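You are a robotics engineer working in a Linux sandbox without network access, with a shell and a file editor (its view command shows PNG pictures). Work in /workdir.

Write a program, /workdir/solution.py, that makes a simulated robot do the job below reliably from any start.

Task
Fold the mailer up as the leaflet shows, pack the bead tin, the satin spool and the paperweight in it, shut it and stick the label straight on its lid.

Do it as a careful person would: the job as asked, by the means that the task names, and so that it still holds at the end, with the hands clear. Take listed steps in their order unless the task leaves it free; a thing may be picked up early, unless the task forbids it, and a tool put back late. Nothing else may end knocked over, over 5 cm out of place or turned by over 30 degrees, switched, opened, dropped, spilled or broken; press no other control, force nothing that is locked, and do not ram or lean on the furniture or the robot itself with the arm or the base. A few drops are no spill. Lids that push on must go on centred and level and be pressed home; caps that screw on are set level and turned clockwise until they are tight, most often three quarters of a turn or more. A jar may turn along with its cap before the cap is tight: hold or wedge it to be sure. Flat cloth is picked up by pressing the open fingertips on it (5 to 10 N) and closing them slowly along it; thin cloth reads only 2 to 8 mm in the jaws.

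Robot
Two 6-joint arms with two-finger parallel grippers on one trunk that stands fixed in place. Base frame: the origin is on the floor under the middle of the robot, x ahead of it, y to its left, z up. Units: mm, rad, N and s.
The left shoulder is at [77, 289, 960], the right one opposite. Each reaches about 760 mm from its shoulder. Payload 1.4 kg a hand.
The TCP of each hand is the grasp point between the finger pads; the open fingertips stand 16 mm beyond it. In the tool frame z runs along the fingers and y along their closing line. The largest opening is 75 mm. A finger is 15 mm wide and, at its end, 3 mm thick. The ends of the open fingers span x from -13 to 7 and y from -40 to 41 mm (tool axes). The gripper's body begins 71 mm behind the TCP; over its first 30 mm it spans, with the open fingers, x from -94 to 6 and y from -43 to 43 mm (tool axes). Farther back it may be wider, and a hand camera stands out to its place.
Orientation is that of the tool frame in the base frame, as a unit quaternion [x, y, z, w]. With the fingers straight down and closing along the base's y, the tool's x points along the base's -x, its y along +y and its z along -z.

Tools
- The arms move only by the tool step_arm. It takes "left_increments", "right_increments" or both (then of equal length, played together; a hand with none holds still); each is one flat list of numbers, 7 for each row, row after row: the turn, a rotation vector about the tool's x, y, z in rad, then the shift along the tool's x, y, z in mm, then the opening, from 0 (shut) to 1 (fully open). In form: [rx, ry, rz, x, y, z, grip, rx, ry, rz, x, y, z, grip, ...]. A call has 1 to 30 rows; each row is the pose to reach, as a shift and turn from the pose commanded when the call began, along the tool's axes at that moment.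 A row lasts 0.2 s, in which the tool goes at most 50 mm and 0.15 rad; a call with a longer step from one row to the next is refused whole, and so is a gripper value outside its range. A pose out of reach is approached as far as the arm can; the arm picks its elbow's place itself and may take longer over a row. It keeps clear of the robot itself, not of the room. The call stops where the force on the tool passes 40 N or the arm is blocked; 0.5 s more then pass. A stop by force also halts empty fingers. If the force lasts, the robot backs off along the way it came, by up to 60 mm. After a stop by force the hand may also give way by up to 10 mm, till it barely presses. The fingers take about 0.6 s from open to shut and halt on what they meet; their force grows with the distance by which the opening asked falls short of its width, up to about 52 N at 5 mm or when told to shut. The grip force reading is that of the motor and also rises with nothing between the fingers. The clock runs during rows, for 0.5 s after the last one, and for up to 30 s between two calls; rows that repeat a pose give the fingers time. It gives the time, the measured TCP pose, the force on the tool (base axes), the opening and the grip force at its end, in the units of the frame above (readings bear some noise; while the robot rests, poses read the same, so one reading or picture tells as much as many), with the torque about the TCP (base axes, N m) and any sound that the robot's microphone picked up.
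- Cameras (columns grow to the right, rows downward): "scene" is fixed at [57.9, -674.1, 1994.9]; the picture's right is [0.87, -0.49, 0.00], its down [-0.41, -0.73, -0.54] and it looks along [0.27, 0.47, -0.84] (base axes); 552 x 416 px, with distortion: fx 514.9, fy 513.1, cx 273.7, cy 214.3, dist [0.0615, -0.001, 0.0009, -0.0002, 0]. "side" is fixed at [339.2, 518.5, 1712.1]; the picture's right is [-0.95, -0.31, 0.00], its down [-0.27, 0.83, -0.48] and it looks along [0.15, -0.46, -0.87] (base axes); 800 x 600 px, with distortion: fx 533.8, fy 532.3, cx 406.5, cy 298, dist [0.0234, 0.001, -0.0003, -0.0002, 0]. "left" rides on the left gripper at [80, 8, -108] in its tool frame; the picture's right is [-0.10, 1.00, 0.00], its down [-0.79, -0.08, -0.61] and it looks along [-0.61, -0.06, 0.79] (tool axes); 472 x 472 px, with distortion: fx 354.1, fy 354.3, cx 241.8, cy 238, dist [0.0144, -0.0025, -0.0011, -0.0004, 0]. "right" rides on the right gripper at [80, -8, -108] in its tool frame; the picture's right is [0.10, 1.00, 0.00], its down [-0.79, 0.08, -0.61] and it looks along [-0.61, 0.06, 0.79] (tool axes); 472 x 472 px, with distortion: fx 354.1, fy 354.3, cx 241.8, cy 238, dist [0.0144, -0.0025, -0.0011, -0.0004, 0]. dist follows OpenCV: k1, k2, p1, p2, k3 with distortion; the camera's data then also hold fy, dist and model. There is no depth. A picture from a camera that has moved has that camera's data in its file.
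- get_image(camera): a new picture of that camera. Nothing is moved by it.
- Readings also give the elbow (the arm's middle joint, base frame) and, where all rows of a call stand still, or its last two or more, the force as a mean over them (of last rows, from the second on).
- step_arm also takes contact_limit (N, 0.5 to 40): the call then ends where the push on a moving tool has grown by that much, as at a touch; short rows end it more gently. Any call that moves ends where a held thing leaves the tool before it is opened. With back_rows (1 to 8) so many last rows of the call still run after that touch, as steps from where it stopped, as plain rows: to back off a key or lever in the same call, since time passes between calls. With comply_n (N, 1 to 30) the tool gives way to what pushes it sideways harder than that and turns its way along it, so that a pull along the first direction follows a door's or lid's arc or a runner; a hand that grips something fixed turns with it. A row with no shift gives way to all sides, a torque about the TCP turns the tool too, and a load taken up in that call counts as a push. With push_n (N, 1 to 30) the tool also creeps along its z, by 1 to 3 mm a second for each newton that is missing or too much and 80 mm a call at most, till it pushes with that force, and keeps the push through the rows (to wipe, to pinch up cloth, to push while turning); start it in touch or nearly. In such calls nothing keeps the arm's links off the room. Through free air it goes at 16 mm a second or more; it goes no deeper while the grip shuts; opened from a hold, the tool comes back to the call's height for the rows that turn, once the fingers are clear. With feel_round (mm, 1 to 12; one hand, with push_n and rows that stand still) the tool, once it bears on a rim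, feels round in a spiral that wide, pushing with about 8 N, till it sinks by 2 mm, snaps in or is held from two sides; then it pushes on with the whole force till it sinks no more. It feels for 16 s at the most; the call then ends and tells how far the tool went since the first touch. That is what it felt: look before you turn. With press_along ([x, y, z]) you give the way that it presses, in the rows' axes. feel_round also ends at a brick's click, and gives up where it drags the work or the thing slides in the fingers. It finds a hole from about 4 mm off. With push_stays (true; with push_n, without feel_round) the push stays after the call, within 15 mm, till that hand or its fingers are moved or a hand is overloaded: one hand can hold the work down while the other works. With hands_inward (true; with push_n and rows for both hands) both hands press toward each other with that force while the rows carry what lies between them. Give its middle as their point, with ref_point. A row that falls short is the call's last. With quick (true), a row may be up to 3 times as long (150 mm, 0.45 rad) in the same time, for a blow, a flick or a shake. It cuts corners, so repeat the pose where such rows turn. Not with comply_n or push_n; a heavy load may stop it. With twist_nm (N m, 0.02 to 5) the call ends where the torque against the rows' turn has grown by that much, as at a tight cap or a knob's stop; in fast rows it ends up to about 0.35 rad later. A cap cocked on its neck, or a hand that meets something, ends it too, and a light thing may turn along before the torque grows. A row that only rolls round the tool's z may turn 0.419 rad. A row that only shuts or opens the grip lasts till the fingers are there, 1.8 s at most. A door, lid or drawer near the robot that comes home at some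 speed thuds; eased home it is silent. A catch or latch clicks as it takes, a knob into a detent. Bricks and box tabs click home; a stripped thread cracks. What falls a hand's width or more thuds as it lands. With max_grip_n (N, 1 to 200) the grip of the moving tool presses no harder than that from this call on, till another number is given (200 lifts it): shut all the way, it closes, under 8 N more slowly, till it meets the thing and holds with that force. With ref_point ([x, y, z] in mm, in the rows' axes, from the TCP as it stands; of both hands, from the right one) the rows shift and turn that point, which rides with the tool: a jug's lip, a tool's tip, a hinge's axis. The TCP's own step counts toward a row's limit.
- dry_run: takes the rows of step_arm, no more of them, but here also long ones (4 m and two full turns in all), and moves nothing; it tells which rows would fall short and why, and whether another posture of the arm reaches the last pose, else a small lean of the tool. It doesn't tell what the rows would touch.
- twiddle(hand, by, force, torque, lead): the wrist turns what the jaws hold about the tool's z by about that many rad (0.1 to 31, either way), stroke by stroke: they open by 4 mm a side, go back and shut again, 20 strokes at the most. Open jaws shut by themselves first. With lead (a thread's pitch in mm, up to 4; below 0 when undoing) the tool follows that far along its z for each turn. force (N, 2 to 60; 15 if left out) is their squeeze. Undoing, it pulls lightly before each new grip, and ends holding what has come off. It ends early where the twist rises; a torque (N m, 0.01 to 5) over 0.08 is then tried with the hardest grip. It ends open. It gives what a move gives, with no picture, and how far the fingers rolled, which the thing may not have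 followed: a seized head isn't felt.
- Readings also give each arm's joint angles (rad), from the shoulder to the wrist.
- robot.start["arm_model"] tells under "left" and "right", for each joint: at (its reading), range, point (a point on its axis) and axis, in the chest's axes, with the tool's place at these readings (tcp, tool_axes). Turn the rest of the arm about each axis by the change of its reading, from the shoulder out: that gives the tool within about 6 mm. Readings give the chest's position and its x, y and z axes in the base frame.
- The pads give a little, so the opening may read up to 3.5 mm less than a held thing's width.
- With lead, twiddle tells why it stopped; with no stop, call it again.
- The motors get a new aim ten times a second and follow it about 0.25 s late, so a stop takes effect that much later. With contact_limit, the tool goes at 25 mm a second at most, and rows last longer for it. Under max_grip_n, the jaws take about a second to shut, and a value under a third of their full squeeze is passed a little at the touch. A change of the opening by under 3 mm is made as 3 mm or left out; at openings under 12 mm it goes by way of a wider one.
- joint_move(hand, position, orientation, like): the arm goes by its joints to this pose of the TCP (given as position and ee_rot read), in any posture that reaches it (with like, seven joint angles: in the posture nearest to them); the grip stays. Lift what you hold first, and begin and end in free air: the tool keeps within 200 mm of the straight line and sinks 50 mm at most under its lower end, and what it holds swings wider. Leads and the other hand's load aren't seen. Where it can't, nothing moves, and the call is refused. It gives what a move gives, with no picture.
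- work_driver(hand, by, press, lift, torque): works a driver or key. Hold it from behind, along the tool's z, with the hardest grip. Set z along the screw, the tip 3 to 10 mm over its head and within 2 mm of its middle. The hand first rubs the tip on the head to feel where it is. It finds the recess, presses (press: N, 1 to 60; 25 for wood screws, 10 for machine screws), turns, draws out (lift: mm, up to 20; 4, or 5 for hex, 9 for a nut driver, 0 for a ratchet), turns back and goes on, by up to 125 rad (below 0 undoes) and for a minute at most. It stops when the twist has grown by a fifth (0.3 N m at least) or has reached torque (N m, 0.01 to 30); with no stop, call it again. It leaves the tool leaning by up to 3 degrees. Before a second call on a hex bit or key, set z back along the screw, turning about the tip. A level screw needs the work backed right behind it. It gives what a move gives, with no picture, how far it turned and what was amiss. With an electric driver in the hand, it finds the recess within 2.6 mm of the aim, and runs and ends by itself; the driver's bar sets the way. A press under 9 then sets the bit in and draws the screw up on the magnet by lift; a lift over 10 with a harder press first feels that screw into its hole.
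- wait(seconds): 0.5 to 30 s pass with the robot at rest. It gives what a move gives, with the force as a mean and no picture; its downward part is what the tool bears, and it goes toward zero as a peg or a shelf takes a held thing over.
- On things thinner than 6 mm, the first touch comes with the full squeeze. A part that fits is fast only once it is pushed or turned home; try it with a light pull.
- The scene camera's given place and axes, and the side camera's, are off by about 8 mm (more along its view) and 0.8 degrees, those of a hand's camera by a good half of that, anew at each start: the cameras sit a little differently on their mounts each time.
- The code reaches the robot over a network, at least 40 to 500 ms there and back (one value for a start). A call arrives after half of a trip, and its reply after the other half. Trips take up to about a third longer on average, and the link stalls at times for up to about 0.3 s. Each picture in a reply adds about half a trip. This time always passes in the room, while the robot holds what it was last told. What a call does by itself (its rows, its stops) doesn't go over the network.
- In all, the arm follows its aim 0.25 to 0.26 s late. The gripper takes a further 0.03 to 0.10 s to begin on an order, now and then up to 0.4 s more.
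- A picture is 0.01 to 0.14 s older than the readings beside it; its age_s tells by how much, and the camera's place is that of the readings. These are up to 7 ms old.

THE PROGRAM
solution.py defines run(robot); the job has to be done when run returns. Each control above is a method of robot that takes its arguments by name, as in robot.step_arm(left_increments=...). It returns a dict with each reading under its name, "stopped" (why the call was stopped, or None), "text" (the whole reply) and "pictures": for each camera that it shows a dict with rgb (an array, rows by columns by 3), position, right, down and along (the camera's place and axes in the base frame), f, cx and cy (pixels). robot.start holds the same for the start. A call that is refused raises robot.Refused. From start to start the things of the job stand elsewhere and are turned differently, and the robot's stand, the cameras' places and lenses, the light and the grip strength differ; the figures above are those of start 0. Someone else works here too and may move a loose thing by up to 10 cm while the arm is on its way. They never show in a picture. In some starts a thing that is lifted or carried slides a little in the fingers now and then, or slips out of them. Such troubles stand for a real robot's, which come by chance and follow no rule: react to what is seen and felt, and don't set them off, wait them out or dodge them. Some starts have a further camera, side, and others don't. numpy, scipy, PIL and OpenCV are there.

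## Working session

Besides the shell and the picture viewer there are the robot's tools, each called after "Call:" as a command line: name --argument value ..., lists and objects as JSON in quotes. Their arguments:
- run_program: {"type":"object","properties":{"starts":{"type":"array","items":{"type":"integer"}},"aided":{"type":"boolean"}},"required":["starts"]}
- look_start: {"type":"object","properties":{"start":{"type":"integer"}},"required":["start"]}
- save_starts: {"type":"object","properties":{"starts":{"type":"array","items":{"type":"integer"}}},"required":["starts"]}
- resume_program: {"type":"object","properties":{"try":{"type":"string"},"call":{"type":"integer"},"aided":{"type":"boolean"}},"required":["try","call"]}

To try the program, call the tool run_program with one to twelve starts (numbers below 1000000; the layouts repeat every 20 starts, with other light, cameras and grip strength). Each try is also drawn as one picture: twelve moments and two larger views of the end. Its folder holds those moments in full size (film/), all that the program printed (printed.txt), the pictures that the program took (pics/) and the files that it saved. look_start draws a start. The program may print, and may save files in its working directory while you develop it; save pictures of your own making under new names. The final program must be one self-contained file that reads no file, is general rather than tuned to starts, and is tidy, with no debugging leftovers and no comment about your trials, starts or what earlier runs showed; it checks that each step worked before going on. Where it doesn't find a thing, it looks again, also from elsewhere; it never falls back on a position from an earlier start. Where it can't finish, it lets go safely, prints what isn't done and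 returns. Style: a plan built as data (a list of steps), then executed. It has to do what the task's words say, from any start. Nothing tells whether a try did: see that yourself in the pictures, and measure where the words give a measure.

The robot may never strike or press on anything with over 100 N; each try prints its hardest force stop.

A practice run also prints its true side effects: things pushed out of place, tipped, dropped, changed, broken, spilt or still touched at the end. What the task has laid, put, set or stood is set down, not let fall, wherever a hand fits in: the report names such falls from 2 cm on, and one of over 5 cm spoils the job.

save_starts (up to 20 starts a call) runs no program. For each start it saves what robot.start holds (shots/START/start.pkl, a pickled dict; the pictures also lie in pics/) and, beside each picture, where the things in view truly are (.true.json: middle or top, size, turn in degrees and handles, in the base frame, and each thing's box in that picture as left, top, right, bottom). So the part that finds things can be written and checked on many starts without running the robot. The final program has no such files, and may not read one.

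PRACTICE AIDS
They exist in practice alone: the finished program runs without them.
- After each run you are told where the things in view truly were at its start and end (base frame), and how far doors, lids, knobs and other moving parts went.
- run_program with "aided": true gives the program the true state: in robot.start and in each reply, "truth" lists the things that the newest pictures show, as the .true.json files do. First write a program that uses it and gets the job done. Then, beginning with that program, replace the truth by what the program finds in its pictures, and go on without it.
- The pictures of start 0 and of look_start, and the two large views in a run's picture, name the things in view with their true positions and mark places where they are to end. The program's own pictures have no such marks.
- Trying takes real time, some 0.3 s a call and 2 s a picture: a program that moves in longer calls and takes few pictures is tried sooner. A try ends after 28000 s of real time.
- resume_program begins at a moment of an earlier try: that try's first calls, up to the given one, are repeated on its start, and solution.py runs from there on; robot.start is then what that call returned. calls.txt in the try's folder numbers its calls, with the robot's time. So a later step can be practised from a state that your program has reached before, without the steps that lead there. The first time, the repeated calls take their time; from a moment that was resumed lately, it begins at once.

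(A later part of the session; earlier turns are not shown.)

```bash
cd /workdir && cat src/75_lid.py src/80_plan.py src/90_run.py
```

```text
    # ------------------------------------------------------------ shutting

    def fold_tuck(self):
        places = [(arm, "tuck", (267, arm.side * y)) for arm in self.arms for y in (0, 25)]
        return self.push(places, "tuck", 130, "lid", ((24, 1), (24, -1), (0, 0)), down=3)

    def fold_wing(self, side):
        """Push at the wing's foot, where that does not tip the lid."""
        s, wing = 1 if side == "left" else -1, side + " lid wing"
        places = [(getattr(self, side), wing, (x, s * y)) for x, y in ((150, 114), (156, 119))]
        return self.push(places, wing, 171, "front wall", ((24, 1), (24, -1), (0, 0)), lambda a, load: {"lid": self.angles["lid"] + load * np.interp(a, (20, 100, 150), (6, 0, -2))}, dwell=1 if self.angles[wing] < 60 else 8, down=6)

    def straighten_wing(self, side):
        """A wing that has been bent before its time is in the way of the side's flap."""
        wing = side + " lid wing"
        places = [(getattr(self, side), wing, (x, SIDES[side] * y)) for x, y in ((150, 114), (165, 122), (185, 122))]
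        return self.push(places, wing, -22, "lid", ((24, 1), (24, -1), (0, 0)), down=3)

    def shut_keys(self, y, yaw):
        """Take the fold between lid and tuck flap in the open jaws, swing it down so that the flap passes inside the front
        wall, and then press the lid home with the rear finger."""
        low, bent, tucked, keys = self.angles["lid"], self.angles["tuck"], 118, []
        states = [(low, a, 12, 0) for a in np.linspace(bent - 10, tucked, 6)]
        states += [(a, tucked, np.interp(a, (15, 55), (12, 20)), 0) for a in np.linspace(low, 70, 3 + int((70 - low) / 6))[1:]]
        states += [(70, 105, 14, 4), (70, 105, 8, 8), (70, 105, 3, 14), (71, 104, 0, 24), (74, 102, 0, 24), (78, 100, 0, 24), (84, 95, 0, 24), (90, 90, 0, 24), (92, 90, 0, 24)]
        for lid, tuck, lean, wider in states:
            poses = panel_poses(self.box, {**self.angles, "lid": lid, "tuck": tuck})
            R = self.box.R @ turn(Y, -lean) @ hand(yaw)
            back, on_lid, on_tuck = R[:, 1] * np.sign(R[:, 1] @ self.box.R[:, 0]), poses["lid"].R[:, 2], poses["tuck"].R[:, 2]
            if not wider:
                front = poses["tuck"]((221.5 + 42, y, 0))
                opening = max((front - poses["lid"].p) @ on_lid / -(back @ on_lid), (poses["lid"]((222.5, y, 0)) - front) @ back)
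                opening += np.interp(tuck, (95, tucked), (6, 0))
                rear, grasp = front + opening * back, (poses["lid"].inv()(front + opening * back), opening)
                bending = max(0, tuck - bent) / (peak_for(bent) - bent) * strength("tuck") / 42
                force = bending * on_tuck + np.interp(lid - low, (0, 10, 50), (0, 3, 4)) * on_lid
            else:
                rear, opening = poses["lid"](grasp[0]), min(72, grasp[1] + wider)
                force = np.interp(lid, (70, 84, 92), (3.5, 5, 10)) * on_lid
            keys.append(Key(Pose(rear - opening / 2 * back, R), opening, Press(force), {"lid": lid, "tuck": tuck}))
            keys[-1].firm = lid == 70 and not wider
        keys[-3].peak = True
        return [keys[0].backed(20)] + keys + [keys[-1].backed(5), keys[-1].backed(50)]

    def shut(self):
        def close():
            self.stirred = {"lid", "tuck", "left lid wing", "right lid wing"}
            self.make_way(arm)
            self.travel(arm, keys[0].pose, keys[0].opening)
            off = self.track(arm, keys[1:-4])
            self.follow(arm, [key.aimed(off) for key in keys[-4:-2] + keys[-3:-2] * 4]); show(self, 'pressed', arm)
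            self.follow(arm, keys[-2:], step=7); show(self, 'off')
            self.angles.update(lid=90, tuck=90)
            self.leave(arm)

        options = [(arm, self.shut_keys(y * arm.side, yaw)) for arm in self.arms for y in (0, 15) for yaw in (-90, 90)]
        costs = [16 - min(16, self.rate(arm, keys, ["lid", "tuck"])[0]) for arm, keys in options]
        LOG('  shut', np.round(costs))
        arm, keys = options[int(np.argmin(costs))]
        return min(costs), close

    def press_lid(self):
        """Press the lid's front edge down till the fingertips are level with the rim."""
        def press():
            self.stirred = {"lid"}
            self.pin(arm, key, 12)
            self.move(arm, *[key.pose] * 5); show(self, 'pressed', arm)
            if arm.pose.p[2] < key.pose.p[2] + 6:
                self.angles.update(lid=90, tuck=90)
                self.done.add("lid")
            self.unpin(arm, key)

        cost, arm, key = self.dab_key(-32, self.arms)
        return cost, press

    # ------------------------------------------------------------ working through the plan

    def near(self, place):
        if place is self.box:
            return True
        off = self.box.p - place.p
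        return abs(off[0]) < 15 and abs(off[1]) < 45 and abs(wrap(self.box.yaw - place.yaw)) < 8

    def attempt(self, step):
        """Slide the mailer to the first of the step's places that leaves the hands room, and do the step."""
        here, options, first = self.box, [], self.tries[step.name] // 2
        for i in range(len(step.places)):
            place = step.places[(first + i) % len(step.places)]
            place = here if place is HERE else self.free_place(*place)
            self.box = here if self.near(place) else place
            if all(self.box is not option[3] for option in options):
                options.append((*step.way(self), place, self.box))
                LOG('  option', place and place.p[:2], place and round(place.yaw), round(options[-1][0], 1))
            self.box = here
            if options[-1][0] <= step.fair:
                break
        cost, action, place, _ = min(options, key=lambda option: option[0])
        if not self.near(place):
            for _ in range(3):
                if not self.near(place):
                    self.shift(place)
            cost, action = step.way(self)
        if cost > 60:
            raise Failed("the hands have no room for it")
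        action()

    def work(self, steps):
        """Do each step till it is seen to be done, having made good what it needs."""
        for step in steps:
            while not step.done(self, self.tries[step.name]):
                if self.tries[step.name] >= step.tries:
                    raise Unfinished(f"could not {step.name}")
                self.work(step.needs)
                LOG('##', step.name, self.tries[step.name], 'call', self.robot.n)
                try:
                    self.attempt(step)
                except (Failed, self.robot.Refused) as trouble:
                    print(f"{step.name}: {trouble}"); LOG('!! ', step.name, trouble)
                    self.let_go()
                self.tries[step.name] += 1
                if "set up" in self.done:
                    self.look()

    def rolled(self, side):
        return self.angles[side + " wall top"] + self.angles[side + " inner wall"]

    def locked(self, side):
        return self.angles[side + " outer wall"] >= 82 and self.rolled(side) >= 165


# ---------------------------------------------------------------- the plan

HERE = None
# done(job, tries) tells whether the step has worked; way(job) gives how tight it is and the action. places are those
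# (x, y, yaw) that the mailer may be slid to for it, fair is the tightness at which a place is taken without more ado.
Step = namedtuple("Step", "name done way places fair needs tries", defaults=([HERE], 12, (), 5))

ASKEW = [(370, 40, -25), (345, 40, -25), (400, 40, 0), (370, 40, 25)]
EARS = {"right back": [HERE, (390, 160, -10), (400, 120, 0), (375, 100, -18)], "left back": [HERE, (400, 40, 20), (385, 20, 10), (400, 100, 28)],
        "right front": [HERE, (400, 120, 15), (385, 120, 0)], "left front": [HERE, (400, 40, 0), (385, 40, -12)]}
SQUARE = {"right": [(397, 200, -10), (408, 160, -10), (385, 200, 5), (410, 60, -15), (390, 0, 20), (372, -40, 20), (400, 120, 20)],
          "left": [(380, 60, -20), (385, 160, -10), (395, 0, -20), (380, -50, -24), (400, -100, 12), (405, -40, 18), (360, 100, -20)]}
NEAR = [(360, 40, 0), (380, 40, -12), (380, 40, 12)]
PACKING = [(360, 70, -28), (345, 40, -35), (375, 40, -15)]
LABELLING = [(385, 100, -25), (385, 100, -40), (385, 100, 0), (385, 100, 20)]


def bent(panel, angle):
    """Card springs back, so a little less is asked for after each try."""
    return lambda job, tries: job.angles[panel] >= angle - 2 * tries


def noted(what):
    return lambda job, tries: what in job.done


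def ear_steps(*sides):
    """A back ear takes two strokes: the hand is beside its wing in the first, and in front of it in the second."""
    strokes = {"back": [("start", 28, 88), ("fold in", 80, 150)], "front": [("fold in", 80, 150)]}
    return [Step(f"{verb} the {ear} ear", bent(ear + " ear", rest), partial(Job.fold_ear, ear=ear + " ear", peak=peak), EARS[ear], 11)
            for end in strokes for side in sides for ear in [f"{side} {end}"] for verb, rest, peak in strokes[end]]


def side_steps(side):
    places = SQUARE[side]
    start = Step(f"crease the {side} side", lambda job, tries: job.rolled(side) >= 25 - tries, partial(Job.start_side, side=side), [HERE, *places], 15)
    walls = [Step("square the back wall", bent("back wall", 86), Job.raise_back, [HERE, *places, *ASKEW], 20, tries=7),
             Step("square the front wall", bent("front wall", 86), Job.raise_front, [HERE, *places, *ASKEW], 14, tries=7)]
    wing = Step(f"straighten the {side} wing", lambda job, tries: job.angles[side + " lid wing"] <= 10 + 3 * tries,
                partial(Job.straighten_wing, side=side), [HERE, *NEAR], 20)
    roll = Step(f"roll the {side} side", lambda job, tries: job.locked(side), partial(Job.roll_side, side=side), places, 10,
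                [start, *ear_steps(side), wing, *walls])
    click = Step(f"lock the {side} tabs", lambda job, tries: job.locked(side) and (side + " tabs" in job.done or tries >= 3),
                 partial(Job.pinch_side, side=side), [HERE, *places], 14, [roll])
    return [roll, click, Step(f"seat the {side} tabs", lambda job, tries: job.locked(side) and side + " seated" in job.done,
                              partial(Job.seat, side=side), [HERE, *places], 14, [roll, click])]


FLAPS = [Step("fold the tuck flap", bent("tuck", 62), Job.fold_tuck, NEAR, 30),
         *[Step(f"fold the {side} wing", bent(side + " lid wing", 88), partial(Job.fold_wing, side=side), NEAR, 20) for side in SIDES]]
SWING = Step("swing the lid down", lambda job, tries: job.angles["lid"] >= 62, Job.shut, LABELLING, 14, FLAPS)
PLAN = [Step("find the things", noted("set up"), Job.set_up, tries=3),
        Step("start the back wall", bent("back wall", 22), partial(Job.start_wall, end="back"), ASKEW),
        Step("start the front wall", bent("front wall", 30), partial(Job.start_wall, end="front"), ASKEW),
        Step("lift the front wall", bent("front wall", 70), Job.raise_front, ASKEW),
        Step("lift the back wall", bent("back wall", 52), Job.lift_back, ASKEW),
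        Step("raise the back wall", bent("back wall", 86), Job.raise_back, ASKEW),
        Step("raise the front wall", bent("front wall", 86), Job.raise_front, ASKEW),
        *ear_steps("right", "left"), *side_steps("right"), *side_steps("left"),
        *[Step(f"pack the {name}", noted(name), partial(Job.pack, name=name, y=y, layer=layer), PACKING, 20)
          for name, y, layer in (("paperweight", 33, 0), ("satin spool", -33, 0), ("bead tin", 33, 1))],
        *FLAPS,
        SWING,
        Step("press the lid home", lambda job, tries: job.angles["lid"] >= 82 and "lid" in job.done, Job.press_lid, [HERE, *LABELLING], 14, [SWING]),
        Step("lay the label on the lid", lambda job, tries: job.labelled(), Job.lay_label, LABELLING, 24),
        Step("press the label on", noted("label pressed"), Job.press_label)]


def run(robot):
    job = Job(robot)
    for i, step in enumerate(PLAN):
        try:
            job.work([step])
        except (Unfinished, Failed, robot.Refused) as trouble:
            job.let_go()
            print(f"Stopped: {trouble}. Not done: {'; '.join(step.name for step in PLAN[i:])}.")
            return
    print("The mailer is folded, packed, shut and labelled.")
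```

```bash
cd /workdir && cat src/20_arm.py src/30_blank.py src/40_job.py
```

```text
# ---------------------------------------------------------------- arms

TIP = vec(0, 0, 16)                 # the fingertips, from the TCP
PAD = vec(0, 0, -11)                # where the pads bear, from the fingertips
OPENING = 75.0
PINS = 60.0, 32.0                   # the openings of a hand that holds the mailer down
STICTION = vec(2, 6, 4, 4, 4, 4) / 1000       # how far each joint stays behind its aim
STIFFNESS = vec(75, 75, 72, 15.5, 11, 10) * 1000    # of the motors, in N mm a rad
FLEX = vec(2, 0.8, 2.2, 5, 9, 10) / 1e6             # of the links, which the readings don't show, in rad a N mm
BACKLASH = vec(2, 1, 0, 0, 0.3, 0.3) / 1000   # how far each link stays behind its motor
# What is calibrated, as (expected value, spread): joint zeros; turn and shift of the camera's mount; turn and shift of
# the arm's foot; give of the joints under the arm's weight.
ARM_PRIOR = np.array([(0, .03)] * 3 + [(0, .07)] * 3 + [(0, .005)] * 3 + [(0, 3.5)] * 3 + [(0, .01), (-.015, .015), (0, .03)]
                     + [(0, 20)] * 3 + [(.006, .005), (.025, .012), (.13, .05), (.22, .08)]).T


class Press:
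    """A force that the hand is to exert at a point given from the fingertips, in the hand's axes."""

    def __init__(self, force=(0, 0, 0), at=(0, 0, 0), torque=(0, 0, 0)):
        self.force, self.at, self.torque = np.array([force, at, torque], float)

    def wrench(self, pose):
        return np.r_[self.force, np.cross(pose.R @ self.at, self.force) + self.torque]


class Key:
    """One moment of a stroke: the fingertips' pose and opening, what they press with, the panels' angles then, and
    by how many degrees the touch is aslant to the way that the panel goes."""

    def __init__(self, pose, opening, press=Press(), angles=None, slant=0.0):
        self.pose, self.opening, self.press, self.angles, self.slant = pose, opening, press, angles, slant
        self.holds = False          # whether the fingertip must be found to hold an edge here
        self.pinch = False          # whether the fingers are to shut here
        self.firm = False           # whether the fingertips must have got here before they go on
        self.peak = False           # whether the stroke has done its work here

    def shifted(self, d):
        return Key(self.pose.shifted(d), self.opening, angles=self.angles)

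    def aimed(self, off):
        return Key(self.pose.shifted(off), self.opening, self.press, self.angles)

    def backed(self, distance):
        return self.shifted(-distance * self.pose.R[:, 2])


class Arm:
    """Kinematics of one arm, as its motors read them and as they truly are."""

    def __init__(self, start, name):
        model = start["arm_model"][name]
        chest = Pose(start["chest position"], np.array(start["chest axes"]).T)
        self.name, self.side = name, 1 if name == "left" else -1
        self.joints = [i for i, a in enumerate(model["axis"]) if np.any(a)]
        self.zero, self.limits = np.array(model["at"])[self.joints], np.array(model["range"])[self.joints]
        self.limits[2, 0] = max(self.limits[2, 0], 0.3)      # the elbow is never to be straight
        self.points = chest(model["point"])[self.joints]
        self.axes = unit(np.array(model["axis"])[self.joints] @ chest.R.T)
        self.cross = np.array([np.cross(np.eye(3), a) for a in self.axes])
        self.tool = chest * Pose(model["tcp"], Rotation.from_matrix(np.array(model["tool_axes"]).T).as_matrix())
        self.mount = self.tool.inv() * Camera(start["pictures"][name]).pose
        self.errors = ARM_PRIOR[0].copy()
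        self.q = self.zero.copy()           # as last read
        self.aim = self.zero.copy()         # where the joints should be
        self.sent = self.tool               # the pose last commanded
        self.drift = np.zeros(6)            # which way each joint last went, -1 to 1
        self.grip = 1.0
        self.astray = False                 # whether a stop has left the commanded pose in doubt
        self.load = 0.0                     # the radius of what the fingers carry
        self.wrench = np.zeros(6)           # the force and torque that the hand is told to exert

    def chain(self, q):
        """TCP place and axes, joint places and joint axes, for any array of joint readings."""
        R, t = np.eye(3), np.zeros(3)
        points, axes = np.empty(q.shape + (3,)), np.empty(q.shape + (3,))
        d = (q - self.zero)[..., None, None]
        turns = np.eye(3) + np.sin(d) * self.cross + (1 - np.cos(d)) * (self.cross @ self.cross)
        for j in range(6):
            points[..., j, :], axes[..., j, :] = R @ self.points[j] + t, R @ self.axes[j]
            R = R @ turns[..., j, :, :]
            t = points[..., j, :] - R @ self.points[j]
        return R @ self.tool.p + t, R @ self.tool.R, points, axes

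    def true_chain(self, q, drift=0.0, errors=None):
        """The same for the true arm, with the fingertips' place for the TCP's."""
        e = self.errors if errors is None else errors
        p, R, points, axes = self.chain(q)
        load = np.zeros(q.shape)
        for centre, last, mass in ((points[..., 2, :], 2, 1.5), (points[..., 3, :], 3, 1.2), (p - R @ vec(44, 0, 110), 5, 1)):
            arm = centre[..., None, :] - points[..., :last, :]
            load[..., :last] += mass * (arm[..., 0] * axes[..., :last, 1] - arm[..., 1] * axes[..., :last, 0]) / 1000
        p, R, points, axes = self.chain(q + e[:6] + load * np.r_[0, e[18:22], 0] - drift * BACKLASH)
        foot, about = exp_rot(e[12:15]), vec(380, 100, TABLE)
        shift = about - foot @ about + e[15:18]
        return (p + R @ TIP) @ foot.T + shift, foot @ R, points @ foot.T + shift, axes @ foot.T

    def true_mount(self, errors=None):
        """The camera, from the fingertips."""
        e = self.errors if errors is None else errors
        return Pose(self.mount.p + e[9:12] - TIP, exp_rot(e[6:9]) @ self.mount.R)

    def torques(self, q, wrench):
        tip, _, points, axes = self.true_chain(q)
        return (np.cross(axes, tip[..., None, :] - points) * wrench[..., None, :3] + axes * wrench[..., None, 3:]).sum(axis=-1)

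    def give(self, q, wrench):
        """How far the joints' aims must lead for the hand to exert this."""
        return self.torques(q, wrench) * (1 / STIFFNESS + FLEX)

    @property
    def pose(self):
        return Pose(*self.true_chain(self.q - FLEX * self.torques(self.q, self.wrench), self.drift)[:2])

    @property
    def felt(self):
        """The force that the fingertips exert, from how far the joints are behind their aims."""
        torques = (self.aim + self.give(self.aim, self.wrench) - self.q) * STIFFNESS
        levers = self.torques(self.q, np.eye(6)[:3]).T
        weights = 1 / (STICTION * STIFFNESS + 0.1 * np.abs(torques))
        return np.linalg.lstsq(levers * weights[:, None], torques * weights, rcond=None)[0]

    @property
    def goal(self):
        return Pose(*self.true_chain(self.aim)[:2])

    def solve(self, poses, q=None):
        """Joint readings that bring the fingertips to these poses, and how far each is from the joints' ends."""
        p, R = np.array([a.p for a in poses]), np.array([a.R for a in poses])
        q = np.broadcast_to(self.aim if q is None else q, (len(poses), 6)).copy()
        size, busy = np.full(len(q), np.inf), np.arange(len(q))
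        for _ in range(40):
            at, axes_at, points, axes = self.true_chain(q[busy])
            miss = np.c_[(p[busy] - at) / 200, log_rot(R[busy] @ axes_at.swapaxes(1, 2))]
            before, size[busy] = size[busy], np.linalg.norm(miss, axis=1)
            J = np.concatenate([np.cross(axes, at[:, None] - points) / 200, axes], axis=2)
            damping = (1e-4 + 0.05 * size[busy])[:, None, None] * np.eye(6)
            step = np.linalg.solve(J @ J.swapaxes(1, 2) + damping, J @ miss[..., None])[..., 0]
            q[busy] += step / np.maximum(1, np.abs(step).max(axis=1, keepdims=True) / 0.4)
            busy = busy[(size[busy] > 2e-4) & (size[busy] < 0.97 * before)]
            if not len(busy):
                break
        room = np.minimum(q - self.limits[:, 0], self.limits[:, 1] - q)
        return q, np.where(size < 2e-3, room.min(axis=1), -1.0)

    def posture(self, poses):
        """Solve from the arm's usual posture, turned towards each pose."""
        d = np.array([a.p for a in poses]) - self.points[0]
        q = np.tile(vec(0, 0.7, 1.4, 0.9, 1.57, 0), (len(poses), 1))
        q[:, 0] = np.arctan2(d[:, 1], d[:, 0]) * self.axes[0, 2]
        return self.solve(poses, q)

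    def nearest(self, pose, q):
        """Joint readings, off their ends, that bring the fingertips to a pose with the hand leaning as little as may be."""
        def miss(q):
            p, R = self.true_chain(q)[:2]
            return np.r_[p - pose.p, 40 * log_rot(pose.R @ R.T)]

        bounds = (self.limits + (0.04, -0.04)).T
        fit = least_squares(miss, np.clip(q, *bounds), bounds=bounds)
        if np.linalg.norm(fit.fun) > 10:
            raise Failed(f"the {self.name} hand cannot reach {pose.p.round()}")
        return fit.x

    def line(self, *stops, step=30.0, swing=7.0):
        """Rows along straight lines. A stop is a pose, or else an opening in mm or a Press for the poses after it."""
        poses, grips, wrenches, last, grip, wrench, press = [], [], [], self.goal, self.grip, self.wrench, None
        for stop in stops:
            if isinstance(stop, Press):
                press = stop
            elif not isinstance(stop, Pose):
                grip = min(1.0, stop / OPENING)
            else:
                after = wrench if press is None else press.wrench(stop)
                angle = np.degrees(np.linalg.norm(log_rot(last.R.T @ stop.R)))
                n = int(np.ceil(max(np.linalg.norm(stop.p - last.p) / step, angle / swing, np.abs(after - wrench)[:3].max() / 4, 1e-3)))
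                poses += [last.towards(stop, (i + 1) / n) for i in range(n)]
                grips += [grip] * n
                wrenches += list(np.linspace(wrench, after, n + 1)[1:])
                last, wrench = stop, after
        q, room = self.posture(poses)
        for i in np.nonzero(room < 0.04)[0]:
            q[i] = self.nearest(poses[i], q[i - 1] if i else self.aim)
        return list(zip(q, grips, wrenches))

    def sweep(self, pose, opening=None):
        """Rows that turn the joints evenly to a pose."""
        (q,), (room,) = self.posture([pose])
        return self.sweep_joints(q if room > 0.04 else self.nearest(pose, q), opening=opening)

    def sweep_joints(self, *stops, opening=None, pace=0.075):
        """Rows that turn the joints evenly through these readings, easing off and in. The opening changes on the way."""
        grip, path = self.grip if opening is None else min(1.0, opening / OPENING), np.array([self.aim, *stops])
        gone = np.r_[0, np.cumsum((np.abs(np.diff(path, axis=0)) * vec(1, 1, 1, 0.8, 0.8, 0.7)).max(axis=1) + 1e-6)]
        t = np.linspace(0, 1, 4 + int(gone[-1] / pace))[1:]
        way = np.transpose([np.interp(t * t * (3 - 2 * t) * gone[-1], gone, j) for j in path.T])
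        return [(q, grip if share > 0.45 else self.grip, np.zeros(6)) for q, share in zip(way, t)]

    def commands(self, rows):
        """The TCP poses to send for these rows: ahead of their aims by what the joints stick and give."""
        out, aim, drift, last = [], self.aim, self.drift, self.sent
        for q, grip, wrench in rows:
            drift = np.clip(drift + (q - aim) / 0.002, -1, 1)
            pose = Pose(*self.chain(np.clip(q + drift * STICTION + self.give(q, wrench), *(self.limits + (0.015, -0.015)).T))[:2])
            n = int(max(np.linalg.norm(pose.p - last.p) / 48, np.linalg.norm(log_rot(last.R.T @ pose.R)) / 0.145)) + 1
            out += [(last.towards(pose, (i + 1) / n), grip, q, drift, wrench) for i in range(n)]
            aim, last = q, pose
        return out


class Machine:
    """The robot: plays rows on both arms and keeps their state."""

    def __init__(self, robot):
        self.robot, self.reply, self.clicks = robot, robot.start, 0
        self.left, self.right = self.arms = [Arm(robot.start, name) for name in ("left", "right")]
        self.read(robot.start)

    def read(self, reply):
        self.reply = reply
        for arm in self.arms:
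            tcp = Pose(reply[arm.name + "_position"], Rotation.from_quat(reply[arm.name + "_ee_rot"]).as_matrix())
            arm.q = np.array(reply[arm.name + "_joint angles"])[arm.joints]
            p, R, points, axes = arm.chain(arm.q)
            J = np.c_[np.cross(axes, p - points) / 0.1, axes / 0.001].T
            miss = np.r_[(tcp.p - p) / 0.1, log_rot(tcp.R @ R.T) / 0.001]
            arm.q += np.linalg.solve(J.T @ J + np.eye(6) / 0.001 ** 2, J.T @ miss)
            arm.tcp, arm.opening, arm.squeeze = tcp, reply[arm.name + "_opening"], reply[arm.name + "_finger_force"]

    def play(self, rows, **options):
        """Play {arm: rows} together; the shorter list waits at its end."""
        plans = {arm: arm.commands(r) for arm, r in rows.items()}
        count = max(map(len, plans.values()))
        for first in range(0, count, 30):
            args = {}
            for arm, plan in plans.items():
                part = (plan + plan[-1:] * count)[first:min(count, first + 30)]
                steps = [(arm.sent.inv() * pose, grip) for pose, grip, *_ in part]
                args[arm.name + "_increments"] = [float(v) for s, grip in steps for v in (*log_rot(s.R), *s.p, grip)]
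                arm.sent, arm.grip, arm.aim, arm.drift, arm.wrench = part[-1]
            self.read(self.robot.step_arm(**args, **options))
            short = re.search(r"out of reach.*?row (\d+)", self.reply["text"])
            self.clicks += self.reply["text"].partition("heard:")[2].split("\n")[0].count("click")
            if self.reply["stopped"] or short:
                for arm, plan in plans.items():
                    arm.sent, arm.aim, arm.wrench, arm.astray = arm.tcp, arm.q.copy(), np.zeros(6), True
                    if not self.reply["stopped"]:
                        arm.sent, arm.grip, arm.aim, arm.drift, arm.wrench = plan[min(len(plan) - 1, max(0, first + int(short[1]) - 2))]
                if "held thing left" in str(self.reply["stopped"]):
                    raise Slipped(self.reply["stopped"])
                raise Failed(f"the arm stopped short: {self.reply['stopped'] or 'out of reach'}")

    def move(self, arm, *stops, step=30.0, swing=7.0, **options):
        self.play({arm: arm.line(*stops, step=step, swing=swing)}, **options)

    def press_on(self, arm, *stops, **options):
        """A move in which what the fingers touch may leave them."""
        with suppress(Slipped):
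            self.move(arm, *stops, **options)

    def regain(self, arm):
        """After a stop, make sure of the pose that is commanded."""
        if arm.astray:
            pose = Pose(*arm.chain(np.clip(arm.q, *(arm.limits + (0.05, -0.05)).T))[:2])
            self.read(self.robot.joint_move(hand=arm.name, position=pose.p.tolist(), like=list(self.reply[arm.name + "_joint angles"]),
                                            orientation=Rotation.from_matrix(pose.R).as_quat().tolist()))
            arm.sent, arm.aim, arm.astray = pose, arm.q.copy(), False; LOG('  resync', arm.tcp.p - arm.sent.p)

    def settle(self):
        """Wait till the arms, in free air, have stopped swinging."""
        for arm in self.arms:
            with suppress(self.robot.Refused):
                self.regain(arm)
        for _ in range(5):
            before = np.array([arm.q for arm in self.arms])
            self.read(self.robot.wait(seconds=0.6))
            if np.abs(before - [arm.q for arm in self.arms]).max() < 0.0015:
                break

    def picture(self, name):
        return Camera(self.robot.get_image(camera=name)["pictures"][name])


# ---------------------------------------------------------------- the mailer
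# Its frame: the origin is under the middle of the floor, x points to the lid, y to the left.

CARD = 2.2
HALF_X, HALF_Y, WALL, LID = 54.0, 88.3, 63.0, 104.5
EAR_Y, WING_Y, ROLL = 84.7, 76.5, 6.7
# Cut edges of the left half of the flat blank, with the card on their right.
CUTS = [[(-106.6, 0), (-108, 5.4), (-112, 9.4), (-117.4, 10.8), (-117.4, 86)],
        [(-115, 89), (-114, 108.6), (-99.1, 135.1), (-61, 135.1)], [(-55.8, 137), (-55.8, 151)],
        [(-51.6, 160), (-48.6, 219.4), (-41, 219.4)], [(-15, 219.4), (15, 219.4)], [(41, 219.4), (48.6, 219.4), (51.6, 160)],
        [(55.8, 151), (55.8, 137)], [(61, 135.1), (99.1, 135.1), (114, 108.6), (115, 92)],
        [(122.2, 92), (129.4, 103), (138.7, 113), (162.8, 131), (196.1, 131), (214.9, 78.2)],
        [(226, 72.8), (265, 72.5), (278.5, 58), (278.5, 0)]]
SLOTS = [[(x, 79.9), (x + 21.1, 79.9), (x + 21.1, 83.5), (x, 83.5), (x, 79.9)] for x in (17.7, -38.8)]


def edge_points(lines, spacing=3.0):
    """Points on the top face along these cuts and their mirror images, with the cuts' directions and outward normals."""
    points, along = [], []
    for line in lines:
        for a, b in zip(np.array(line), np.array(line)[1:]):
            n = max(1, int(np.linalg.norm(b - a) / spacing))
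            points += [(*(a + (b - a) * (i + 1) / (n + 1)), CARD) for i in range(n)]
            along += [(*unit(b - a), 0)] * n
    return [np.vstack([v, v * vec(1, -1, 1)]) for v in (np.array(points), np.array(along), np.cross(Z, along))]


FLAT_EDGES = edge_points(CUTS + SLOTS)


def flat_edges(camera, blank, reach):
    """The flat blank's edges that a picture shows: points in the blank's frame, pixels and normals."""
    points, along, outward = FLAT_EDGES
    heights, pixels, normals = camera.steps(camera.pink, blank(points), along @ blank.R.T, outward @ blank.R.T, reach)
    return [values[heights > 0.2] for values in (points, pixels, normals)]


def place_camera(camera, blank, seeds, reaches, spread=(0.04, 8.0)):
    """Move a camera till the flat blank's outline fits its picture: (share of the edges that fit, camera, edges)."""
    def moved(v):
        return camera.at(camera.pose * Pose(v[3:] * spread[1], exp_rot(v[:3] * spread[0])))

    fits = []
    for v in seeds:
        for reach in reaches:
            points, pixels, normals = flat_edges(moved(v), blank, reach)
            fit = least_squares(lambda v: np.r_[((moved(v).project(blank(points)) - pixels) * normals).sum(axis=1),
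                                                v * min(1, reach / 12)], v, loss="cauchy", f_scale=reach / 5, max_nfev=6)
            v = fit.x
        good = np.abs(fit.fun[:-6]) < 1.2
        in_view = np.sum(moved(v).sample(camera.free, blank(FLAT_EDGES[0])[None]) > 0)
        fits.append((good.sum() / max(in_view, 120), moved(v), (points[good], pixels[good], normals[good])))
        if fits[-1][0] > 0.85:
            break
    return max(fits, key=lambda fit: fit[0])


# ---------------------------------------------------------------- calibration

FINGER_ENDS = np.array([(6, -39, -1.0), (6, 39, -1.0)])      # the open fingers' corners that a hand's camera sees


def finger_ends(cameras, mount):
    """The pixels of the open fingers' ends, from what stays dark in all of a hand's pictures."""
    grey = np.percentile([c.rgb.max(axis=2) / np.median(c.rgb[:150].max(axis=2)) for c in cameras], 65, axis=0)
    ends = []
    for u0, v0 in cameras[0].at(mount).project(FINGER_ENDS).round().astype(int):
        window = grey[v0 - 45:v0 + 50, u0 - 40:u0 + 40]
        dark, light = np.percentile(window, 4), np.median(window[:6])
        _, labels, stats, _ = cv2.connectedComponentsWithStats((window < (dark + light) / 2).astype(np.uint8))
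        finger = max(set(labels[-1]) - {0}, key=lambda i: stats[i, 4])
        top = stats[finger, 1]
        u = int(round(np.nonzero(labels[top:top + 4] == finger)[1].mean()))
        end = window[top - 4:top + 5, u - 8:u + 9]
        cover = np.clip((np.median(end[:2]) - end) / (np.median(end[:2]) - end[-1].min()), 0, 1)
        cover[cover < 0.15] = 0
        ends.append((u0 - 40 + u + (cover[:8] * np.arange(-8, 9)).sum() / cover[:8].sum(),
                     v0 - 45 + top + 4.5 - cover[:, 7:10].mean(axis=1).sum()))
    return np.array(ends)


def fit_arm(arm, views, blank, ends=None):
    """Set the arm's errors so that its views of the blank, and of its own fingers, fit. Gives the misfit in pixels."""
    q, drift = np.array([v[0] for v in views]), np.array([v[1] for v in views])

    def misfit(u):
        errors = ARM_PRIOR[0] + u * ARM_PRIOR[1]
        mount, out = arm.true_mount(errors), [u]
        for p, R, (_, _, camera, (points, pixels, normals)) in zip(*arm.true_chain(q, drift, errors)[:2], views):
            out.append(((camera.at(Pose(p, R) * mount).project(blank(points[::3])) - pixels[::3]) * normals[::3]).sum(axis=1) / 3)
        if ends is not None:
            out.append((views[0][2].at(mount).project(FINGER_ENDS) - ends).ravel() / 0.15)
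        return np.concatenate(out)

    fit = least_squares(misfit, (arm.errors - ARM_PRIOR[0]) / ARM_PRIOR[1], max_nfev=10)
    arm.errors = ARM_PRIOR[0] + fit.x * ARM_PRIOR[1]
    return 3 * np.sqrt(np.mean(fit.fun[len(arm.errors):] ** 2))


# ---------------------------------------------------------------- the job

class Job(Machine):
    """What is known of the things, and the steps that are done to them."""

    def __init__(self, robot):
        super().__init__(robot)
        self.box = None             # the mailer's pose
        self.angles = dict.fromkeys(PANELS, 0.0)
        self.stirred = set()        # the panels that have been worked on since the last look
        self.edge = None            # the table's near edge
        self.things = {}            # what else stands on the table, as something to keep clear of
        self.items = {}             # the poses of the tops of the things to pack, and of the label
        self.fixed = {}             # the fixed cameras' true places
        self.woods = {}             # how each camera shows the bare table
        self.rests = {}
        self.holder, self.down = None, 0    # the hand that pins the mailer, and how hard
        self.done = set()           # what has been done that no look can tell
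        self.tries = Counter()
```

```bash
cd /workdir && cat src/50_moves.py src/55_shift.py
```

```text
    # ------------------------------------------------------------ moving about

    def other(self, arm):
        return self.right if arm is self.left else self.left

    def room(self, arm, rows, angles=None, touching=(), other_rows=None, finger=0, slack=6):
        """For each thing, the room round an arm in each of these rows. The fingers, or one, may meet the touching panels."""
        centres, radii = balls = arm_balls(arm, rows)
        free = hand_balls(arm.side)[:FINGER_BALLS, 4] * finger >= 0
        room = {name: (thing.distance(centres) - radii)[:, FINGER_BALLS * (name in touching):].min(axis=1) for name, thing in self.things.items()}
        room["table"] = (centres[..., 2] - radii - TABLE)[:, FINGER_BALLS:].min(axis=1)
        tips = centres[:, :6]
        room["table's edge"] = np.where(tips[..., 2] < TABLE + 20, self.edge.inv()(tips)[..., 0], 1000).min(axis=1)
        for name, pose in panel_poses(self.box, {**self.angles, **(angles or {})}).items():
            behind = 50 * (name.replace("lid wing", "back ear") in set(touching) - {name})     # an ear is pushed past its wing
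            gaps = Slab(pose, PANELS[name][3], -behind, CARD).distance(centres) - radii
            gaps[:, :FINGER_BALLS] += slack + 1000 * free * (name in touching)
            room[name] = gaps.min(axis=1)
        sent = arm_balls(arm, rows, sent=True)
        room["stand"] = (PLINTH.distance(sent[0]) - radii).min(axis=1)
        room["trunk"] = (TRUNK.distance(sent[0]) - radii)[:, :-10].min(axis=1)
        if other_rows != []:
            other = self.other(arm)
            other_rows = other_rows or [(other.aim, other.grip, other.wrench)]
            theirs, theirs_sent = arm_balls(other, other_rows), arm_balls(other, other_rows, sent=True)
            room["other arm"] = np.min([gap(balls, theirs), gap(sent, theirs) + 4, gap(balls, theirs_sent) + 4, gap(sent, theirs_sent) + 4], axis=0)
        return room

    def clearance(self, arm, rows, **options):
        """The least room round an arm along these rows, and what it is to."""
        return min((gaps.min(), name) for name, gaps in self.room(arm, rows, **options).items())

    def lack(self, arm, stops, opening):
        """How much room a way through these joint readings lacks. It should have that of its ends, and more away from them."""
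        rows = arm.sweep_joints(*stops, opening=opening, pace=0.028)
        tips, lacks = arm.chain(np.array([row[0] for row in rows]))[0], {}
        away = [0.1 * np.linalg.norm(tips - tips[end], axis=1) for end in (0, -1)]
        for name, gaps in self.room(arm, rows).items():
            lacks[name] = np.maximum(0, np.minimum(np.minimum(gaps[0] + away[0], gaps[-1] + away[1]), 18) - gaps)
        worst = max(lacks, key=lambda name: lacks[name].max())
        return lacks[worst].max() + 0.02 * np.sum(list(lacks.values())), worst

    def travel(self, arm, pose, opening=None, must=False):
        """Take a hand through free air to a pose: by the first plain way that leaves room, or else by one mended at random."""
        def aside(p, back, up, *level):
            return p.shifted(vec(*level or (0, 0), up) - back * p.R[:, 2])

        here, rng, shifts = arm.goal, np.random.default_rng(0), [(0, 60), (70, 0), (50, 80), (0, 150)]
        shifts += list(rng.uniform((0, 0, -70, -90), (80, 110, 60, 90), (14, 4)))
        q, joints = arm.posture([pose] + [aside(p, *shift) for p in (here, pose) for shift in shifts])
        if joints[0] < 0.04:
            q[0] = arm.nearest(pose, q[0])
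        goal, (outs, ins) = q[0], np.split(np.where(joints[1:, None] > 0.05, q[1:], np.repeat([arm.aim, q[0]], len(shifts), axis=0)), 2)
        ways = [(arm.aim, goal)] + [way for out, back in zip(outs, ins) for way in ((out, goal), (arm.aim, back), (out, back))]
        best = (np.inf,)
        for i in range(220):
            if i < len(ways):
                way = np.linspace(*ways[i], 3)
            else:
                way = best[2] + rng.normal(0, rng.choice((0.05, 0.12, 0.3)), (3, 6)) * vec(0.6, 0.6, 0.6, 1, 1, 1.5) * (rng.random((3, 1)) < 0.6)
                way = np.clip(way, *(arm.limits + (0.08, -0.08)).T)
            best = min(best, (*self.lack(arm, [*way, goal], opening), way), key=lambda b: b[0])
            if best[0] < 2.5 + i / 60:
                break
        if best[0] > 2.5: LOG('   travel', arm.name, round(best[0]), best[1], i)
        if best[0] > 14 and not must:
            raise Failed(f"the {arm.name} hand finds no way past the {best[1]}")
        self.play({arm: arm.sweep_joints(*best[2], goal, opening=opening)})

    def leave(self, arm):
        self.travel(arm, self.rest_pose(arm), OPENING, must=True)

    def make_way(self, arm):
        """Take the other hand aside, unless it is at work."""
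        if self.resting(self.other(arm)):
            self.play({self.other(arm): self.aside(self.other(arm), 470)})

    def let_go(self):
        """After a mishap: stop pressing, open the fingers a little, draw the hands back and take them away."""
        self.stirred.add("floor")
        for way in (lambda arm: -arm.pose.R[:, 2], lambda arm: Z, lambda arm: unit(Z + arm.side * Y), lambda arm: arm.side * Y):
            for arm in sorted(self.arms, key=lambda arm: arm.name == self.holder):
                try:
                    if arm.pose.p[2] < TABLE + 240 and not self.resting(arm):
                        arm.load, here = 0.0, arm.pose
                        self.press_on(arm, Press(), here, arm.opening + 14, *[here] * 3, max_grip_n=200)
                        self.move(arm, here.shifted(45 * way(arm)), step=8)
                    with suppress(self.robot.Refused):
                        self.regain(arm)
                    if not self.resting(arm):
                        self.leave(arm)
                except (Failed, self.robot.Refused) as trouble:
                    print(f"drawing back: {trouble}"); LOG('!!  back', trouble)
        self.holder, self.down = None, 0

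    def crease(self, name, along=0.0):
        """A crease's frame as it stands now, moved along the crease."""
        return panel_poses(self.box, self.angles)[PANELS[name][0]] * CREASES[name] * Pose((0, along, 0))

    def key_rows(self, arm, keys):
        """Rows for a list of Keys, and the least room that the joints have in them."""
        q, room = arm.posture([key.pose for key in keys])
        at, force, torque = np.swapaxes([(key.pose.R @ key.press.at, key.press.force, key.press.torque) for key in keys], 0, 1)
        return list(zip(q, [key.opening / OPENING for key in keys], np.c_[force, np.cross(at, force) + torque])), room

    def rate(self, arm, keys, touching):
        """How much room a stroke leaves, and to what."""
        rows, joints = self.key_rows(arm, keys)
        if joints.min() < 0.04:
            return -100.0, "reach"
        return min([(joints.min() * 150, "joints")] + [self.clearance(arm, [row], angles=key.angles, touching=touching, other_rows=[])
                                                       for row, key in zip(rows, keys)])

    def pins(self, spots, down, work):
        """Keys in which fingertips bear on one of these spots, each with how near the work comes to shifting it."""
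        leans = [(0, 0)] + [(lean, towards) for lean in (18, 36) for towards in range(0, 360, 45)]
        hands = [(hand(yaw, *lean), 0) for yaw in range(-120, 121, 30) for lean in leans]
        hands += [(hand(yaw) @ turn(Y, lean), opening) for yaw in range(-135, 136, 15) for lean in (-30, -15, 0, 15, 30, 42) for opening in PINS]
        keys = [Key(Pose((x, y, CARD + 6 * abs(R[2, 0]) + 2.7 * abs(R[2, 1])), R), opening) for x, y in spots for R, opening in hands]
        tips = np.array([key.pose(np.outer((-0.5, 0.5), Y) * key.opening) for key in keys])
        on_card = np.min([Slab(Pose(), PANELS[name][3], -99, 99).distance(tips) for name in self.lying(work)], axis=0).max(axis=1) < -7
        places, forces = np.array([key.pose(key.press.at) for key in work]), np.array([key.press.force for key in work])
        strain = np.abs(np.cross(places - self.box(tips.mean(axis=1))[:, None], forces)[..., 2]).max(axis=1)
        strain /= down * np.array([20 + key.opening / 2 for key in keys])
        for wall in (name for name in PANELS if PANELS[name][0] == "floor"):
            edge = self.crease(wall)
            lifting = (np.cross(places - edge.p, forces) @ edge.R[:, 1]).max()
            strain = np.maximum(strain, lifting / (160 + 0.7 * down * np.maximum(0, -edge.inv()(self.box(tips))[..., 0]).mean(axis=1)))
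        return [(Key(self.box * keys[i].pose, keys[i].opening), strain[i]) for i in np.nonzero(on_card & (strain < 1.15))[0]]

    def pinches(self, arm, name):
        """Keys in which a hand takes the standing front wall, or the lid by way of a flat wing, by its faces, as for pins."""
        if name == "lid":
            keys = [self.astride(name, (x, arm.side * 68), turn(Y, 90) @ hand(yaw) @ turn(Y, lean * arm.side * np.sign(yaw)), {}, 30)
                    for x in (190, 198) for yaw in (-90, 90) for lean in (38, 48, 58, 68)]
        else:
            upright = np.clip(86, self.angles[name], self.angles[name] + 4)
            keys = [self.astride(name, (-106, arm.side * y), turn(Y, -90) @ hand(yaw) @ turn(Y, lean), {name: upright}, 22)
                    for y in (0, 18, 35, 50) for yaw in (-90, 90) for lean in (-30, -15, 0, 15, 30, 45)]
        for key in keys:
            key.pinch = True
        return [(key, 0.0) for key in keys]

    def lying(self, work):
        """The panels that stay flat on the table during a stroke."""
        poses = panel_poses(self.box, {**self.angles, **next(key for key in work if key.peak).angles})
        return [name for name, pose in poses.items() if pose(CORNERS[name])[:, 2].max() < TABLE + 5]

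    def best_pin(self, arm, spots, down, work):
        """How well, and in what Key, a hand can best hold the mailer while the other works: at a spot, or by a named panel."""
        named = isinstance(spots, str)
        options = self.pinches(arm, spots) if named else self.pins(spots, down, work)
        if not options:
            return -np.inf, None
        rows, joints = self.key_rows(arm, [key.backed(up) for up in (0, 45) for key, _ in options])
        fit = np.nonzero(joints.reshape(2, -1).min(axis=0) > 0.1)[0]
        if not len(fit):
            return -np.inf, None
        keys, strain = zip(*[options[i] for i in fit])
        hardest = max(work, key=lambda key: np.linalg.norm(key.press.force[:2]))
        rows = [(*rows[i][:2], self.bracing(key.pose, down, hardest).wrench(key.pose)) for i, key in zip(fit, keys)]
        work_rows, touching = self.key_rows(self.other(arm), work)[0], self.lying(work) + [spots, arm.name + " lid wing"][:named * (1 + (spots == "lid"))]
        rooms = [self.room(arm, rows, key.angles, touching, [] if i else work_rows[::2], slack=0) for i, key in enumerate(work[1::5] + [key for key in work if key.peak])]
        room = np.min([gaps for room in rooms for gaps in room.values()], axis=0)
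        score = np.minimum(room, 16) + 0.05 * room - 6 * np.array(strain)
        score -= [10 * (1 + key.pose.R[2, 2]) + 0.08 * max(0, arm.side * (self.box.p[1] - key.pose.p[1])) for key in keys]
        best = score.argmax()
        P = self.box.inv() * keys[best].pose; LOG('   pin', arm.name, P.p, keys[best].opening, P.R[:, 0], P.R[:, 2], 'twist', round(strain[best], 2), min((round(g[best]), n) for r in rooms for n, g in r.items()))
        return score[best], keys[best]

    def bracing(self, pose, down, key):
        """What a pinning hand presses with, so as to take most of what the other hand pushes with."""
        push = key.press.force * vec(1, 1, 0)
        share = np.clip(1 - 0.35 * down / (np.linalg.norm(push) + 1e-6), 0.4, 1)
        return Press(-down * Z - share * push, torque=-share * np.cross(key.pose(key.press.at) - pose.p, push) * Z)

    def best_key(self, options, touching, other_rows=[]):
        """Of these (arm, key, cost), the one with most room at the key and on the way to it: (cost, arm, key)."""
        best = (np.inf,)
        for arm in self.arms:
            mine = [(key, cost) for a, key, cost in options if a is arm]
            if mine:
                rows, joints = self.key_rows(arm, [key.backed(up) for up in (0, 45) for key, _ in mine])
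                room = np.min([100 * joints, *self.room(arm, rows, None, touching, other_rows).values()], axis=0).reshape(2, -1).min(axis=0)
                costs = 18 - np.minimum(room, 18) + [cost for _, cost in mine]
                best = min(best, (costs.min(), arm, mine[costs.argmin()][0]), key=lambda b: b[0])
        LOG('  best_key', round(best[0], 1), best[1].name, (self.box.inv() * best[2].pose).p, (self.box.inv() * best[2].pose).R.T.ravel())
        return best

    def reach(self, arm, key):
        """Bring the fingertips to a key along the fingers, having made up for what they miss by just before it."""
        self.make_way(arm)
        self.travel(arm, key.backed(45).pose, key.opening)
        self.move(arm, key.backed(10).pose, key.backed(10).pose, step=10)
        key = key.aimed(key.backed(10).pose.p - arm.pose.p)
        self.move(arm, key.pose, key.pose, step=4)
        return key

    # ------------------------------------------------------------ shifting the mailer

    def free_place(self, x, y, yaw):
        """The pose nearest to this one to which the mailer can be slid with room round it, and stays on the table."""
        poses = panel_poses(Pose(), self.angles)
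        points = np.vstack([poses[name](np.c_[rim + (np.roll(rim, 1, axis=0) - rim) * t, np.zeros(len(rim))])
                            for name in PANELS for rim in [np.array(PANELS[name][3])] for t in (0, 0.33, 0.67)])
        places = [flat(x + dx, v, yaw) for dx in range(-70, 51, 10) for v in range(-120, 261, 10)]
        moved = np.array([[self.box.towards(place, t)(points) for t in (0, 0.3, 0.6, 1)] for place in places])
        gaps = np.min([thing.distance(moved).min(axis=2) for thing in self.things.values()], axis=0)
        costs = [((place.p[0] - x) / 14) ** 2 + ((place.p[1] - y) / 50) ** 2 + max(0, 66 - self.edge.inv()(place.p)[0]) ** 2 / 10 for place in places]
        costs += np.maximum(0, 28 - gaps[:, 3]) ** 2 / 20 + np.maximum(0, np.minimum(gaps[:, 0], 8) - gaps.min(axis=1)) ** 2
        return places[np.argmin(costs)]

    def shift(self, target):
        """Slide the mailer to a place, in the way that leaves more room. A way that has failed counts as tighter."""
        flaps = max(abs(self.angles[side + " outer wall"]) + abs(self.rolled(side)) for side in SIDES)
        ways = [way for way, possible in ((self.slide, flaps < 20), (self.drag, self.angles["front wall"] > 60)) if possible]
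        cost, action, way = min([(cost + 8 * self.tries[way.__name__], action, way) for way in ways for cost, action in [way(target)]],
                                key=lambda option: option[0], default=(np.inf, None, None))
        LOG(' shift', target.p[:2], round(target.yaw), way and way.__name__, round(cost))
        if cost > 40:
            raise Failed("the hands cannot slide the mailer")
        self.stirred = {"floor"}
        self.tries[way.__name__] += 1
        action()
        self.box = target
        self.look()
        if self.near(target):
            self.tries[way.__name__] = 0

    def slide(self, target):
        """Slide the mailer over the table, with two fingertips on each of its side flaps."""
        def go():
            for arm, grip in keys.items():
                self.pin(arm, Key(start * grip, PINS[1]), 6)
            count = 2 + int(max(np.linalg.norm((target * grip).p - (start * grip).p) for grip in keys.values()) / 4)
            ways = {arm: [start.towards(target, t) * grip for t in np.linspace(0, 1, count)] for arm, grip in keys.items()}
            self.play({arm: arm.line(Press(2.5 * unit(way[-1].p - way[0].p) - 6 * Z), *way, way[-1]) for arm, way in ways.items()})
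            for _ in range(3):
                lags = {arm: ((target * grip).p - arm.pose.p) * vec(1, 1, 0) for arm, grip in keys.items()}
                if np.linalg.norm(list(lags.values()), axis=1).max() > 3:
                    self.play({arm: arm.line(*[arm.goal.shifted(lag)] * 2, step=4) for arm, lag in lags.items()})
            self.play({arm: arm.line(Press(-6 * Z), *[Pose((*arm.pose.p[:2], arm.goal.p[2]), arm.goal.R)] * 2, step=5) for arm in self.arms})
            self.box = target
            for arm in self.arms:
                self.unpin(arm, Key(arm.goal, PINS[1]))
                self.leave(arm)

        start, keys, cost = self.box, {}, 0
        for arm in self.arms:
            grips = [Pose((0, arm.side * y, CARD + 6 * abs(R[2, 0])), R) for y in (115, 135, 180, 200) for yaw in range(-120, 121, 15)
                     for R in (hand(yaw) @ turn(Y, lean) for lean in (0, 15, -15, 30))]
            rooms = []
            for self.box in (target, start):
                rows, joints = self.key_rows(arm, [Key(self.box * grip, PINS[1]).backed(up) for up in (0, 45) for grip in grips])
                rooms += [joints * 100, *self.room(arm, rows, touching=[n for n in PANELS if "wall" in n and arm.name in n], other_rows=[]).values()]
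                centres, radii = arm_balls(arm, rows)
                rooms.append((arm.side * self.box.inv()(centres)[..., 1] - radii)[:, :-8].min(axis=1) - 10)
            room = np.minimum(np.reshape(rooms, (-1, len(grips))).min(axis=0), 20)
            best = np.argmax(room - [10 * grip.R[2, 2] + 0.02 * abs(grip.p[1]) for grip in grips])
            keys[arm], cost = grips[best], max(cost, 18 - room[best])
        return cost, go

    def drag(self, target):
        """Slide the mailer by its front wall or, once it is shut, with two fingertips on its lid."""
        def go():
            at = self.reach(arm, key).pose
            end = target * start.inv() * at
            self.move(arm, Press(-5 * Z) if shut else 0.0, *[at] * 5); show(self, 'pinched', arm)
            self.move(arm, end, end, end, step=6, swing=2); show(self, 'dragged', arm)
            self.box = target
            end = Pose((*arm.pose.p[:2], end.p[2]), end.R)
            self.move(arm, Press(), key.opening, *[end] * 3, end.shifted(-45 * end.R[:, 2]), step=10)
            self.leave(arm)

        start, shut, options = self.box, self.angles["lid"] > 75, []
        touching = ["lid" if shut else "front wall"]
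        for arm in self.arms:
            on_lid = [Key(start * Pose((0, 0, WALL + 6 * abs(R[2, 0])), R), PINS[0]) for yaw in range(-90, 91, 30) for R in (hand(yaw), hand(yaw) @ turn(Y, -15))]
            keys, self.box = on_lid if shut else [key for key, _ in self.pinches(arm, "front wall")], target
            rows, joints = self.key_rows(arm, [Key(target * start.inv() * key.pose, key.opening) for key in keys])
            later, self.box = np.min([100 * joints, *self.room(arm, rows, None, touching, []).values()], axis=0), start
            options += [(arm, key, 10 * (1 + key.pose.R[2, 2]) + 2 * max(0, 10 - room)) for key, room in zip(keys, later)]
        cost, arm, key = self.best_key(options, touching)
        return cost, go
```

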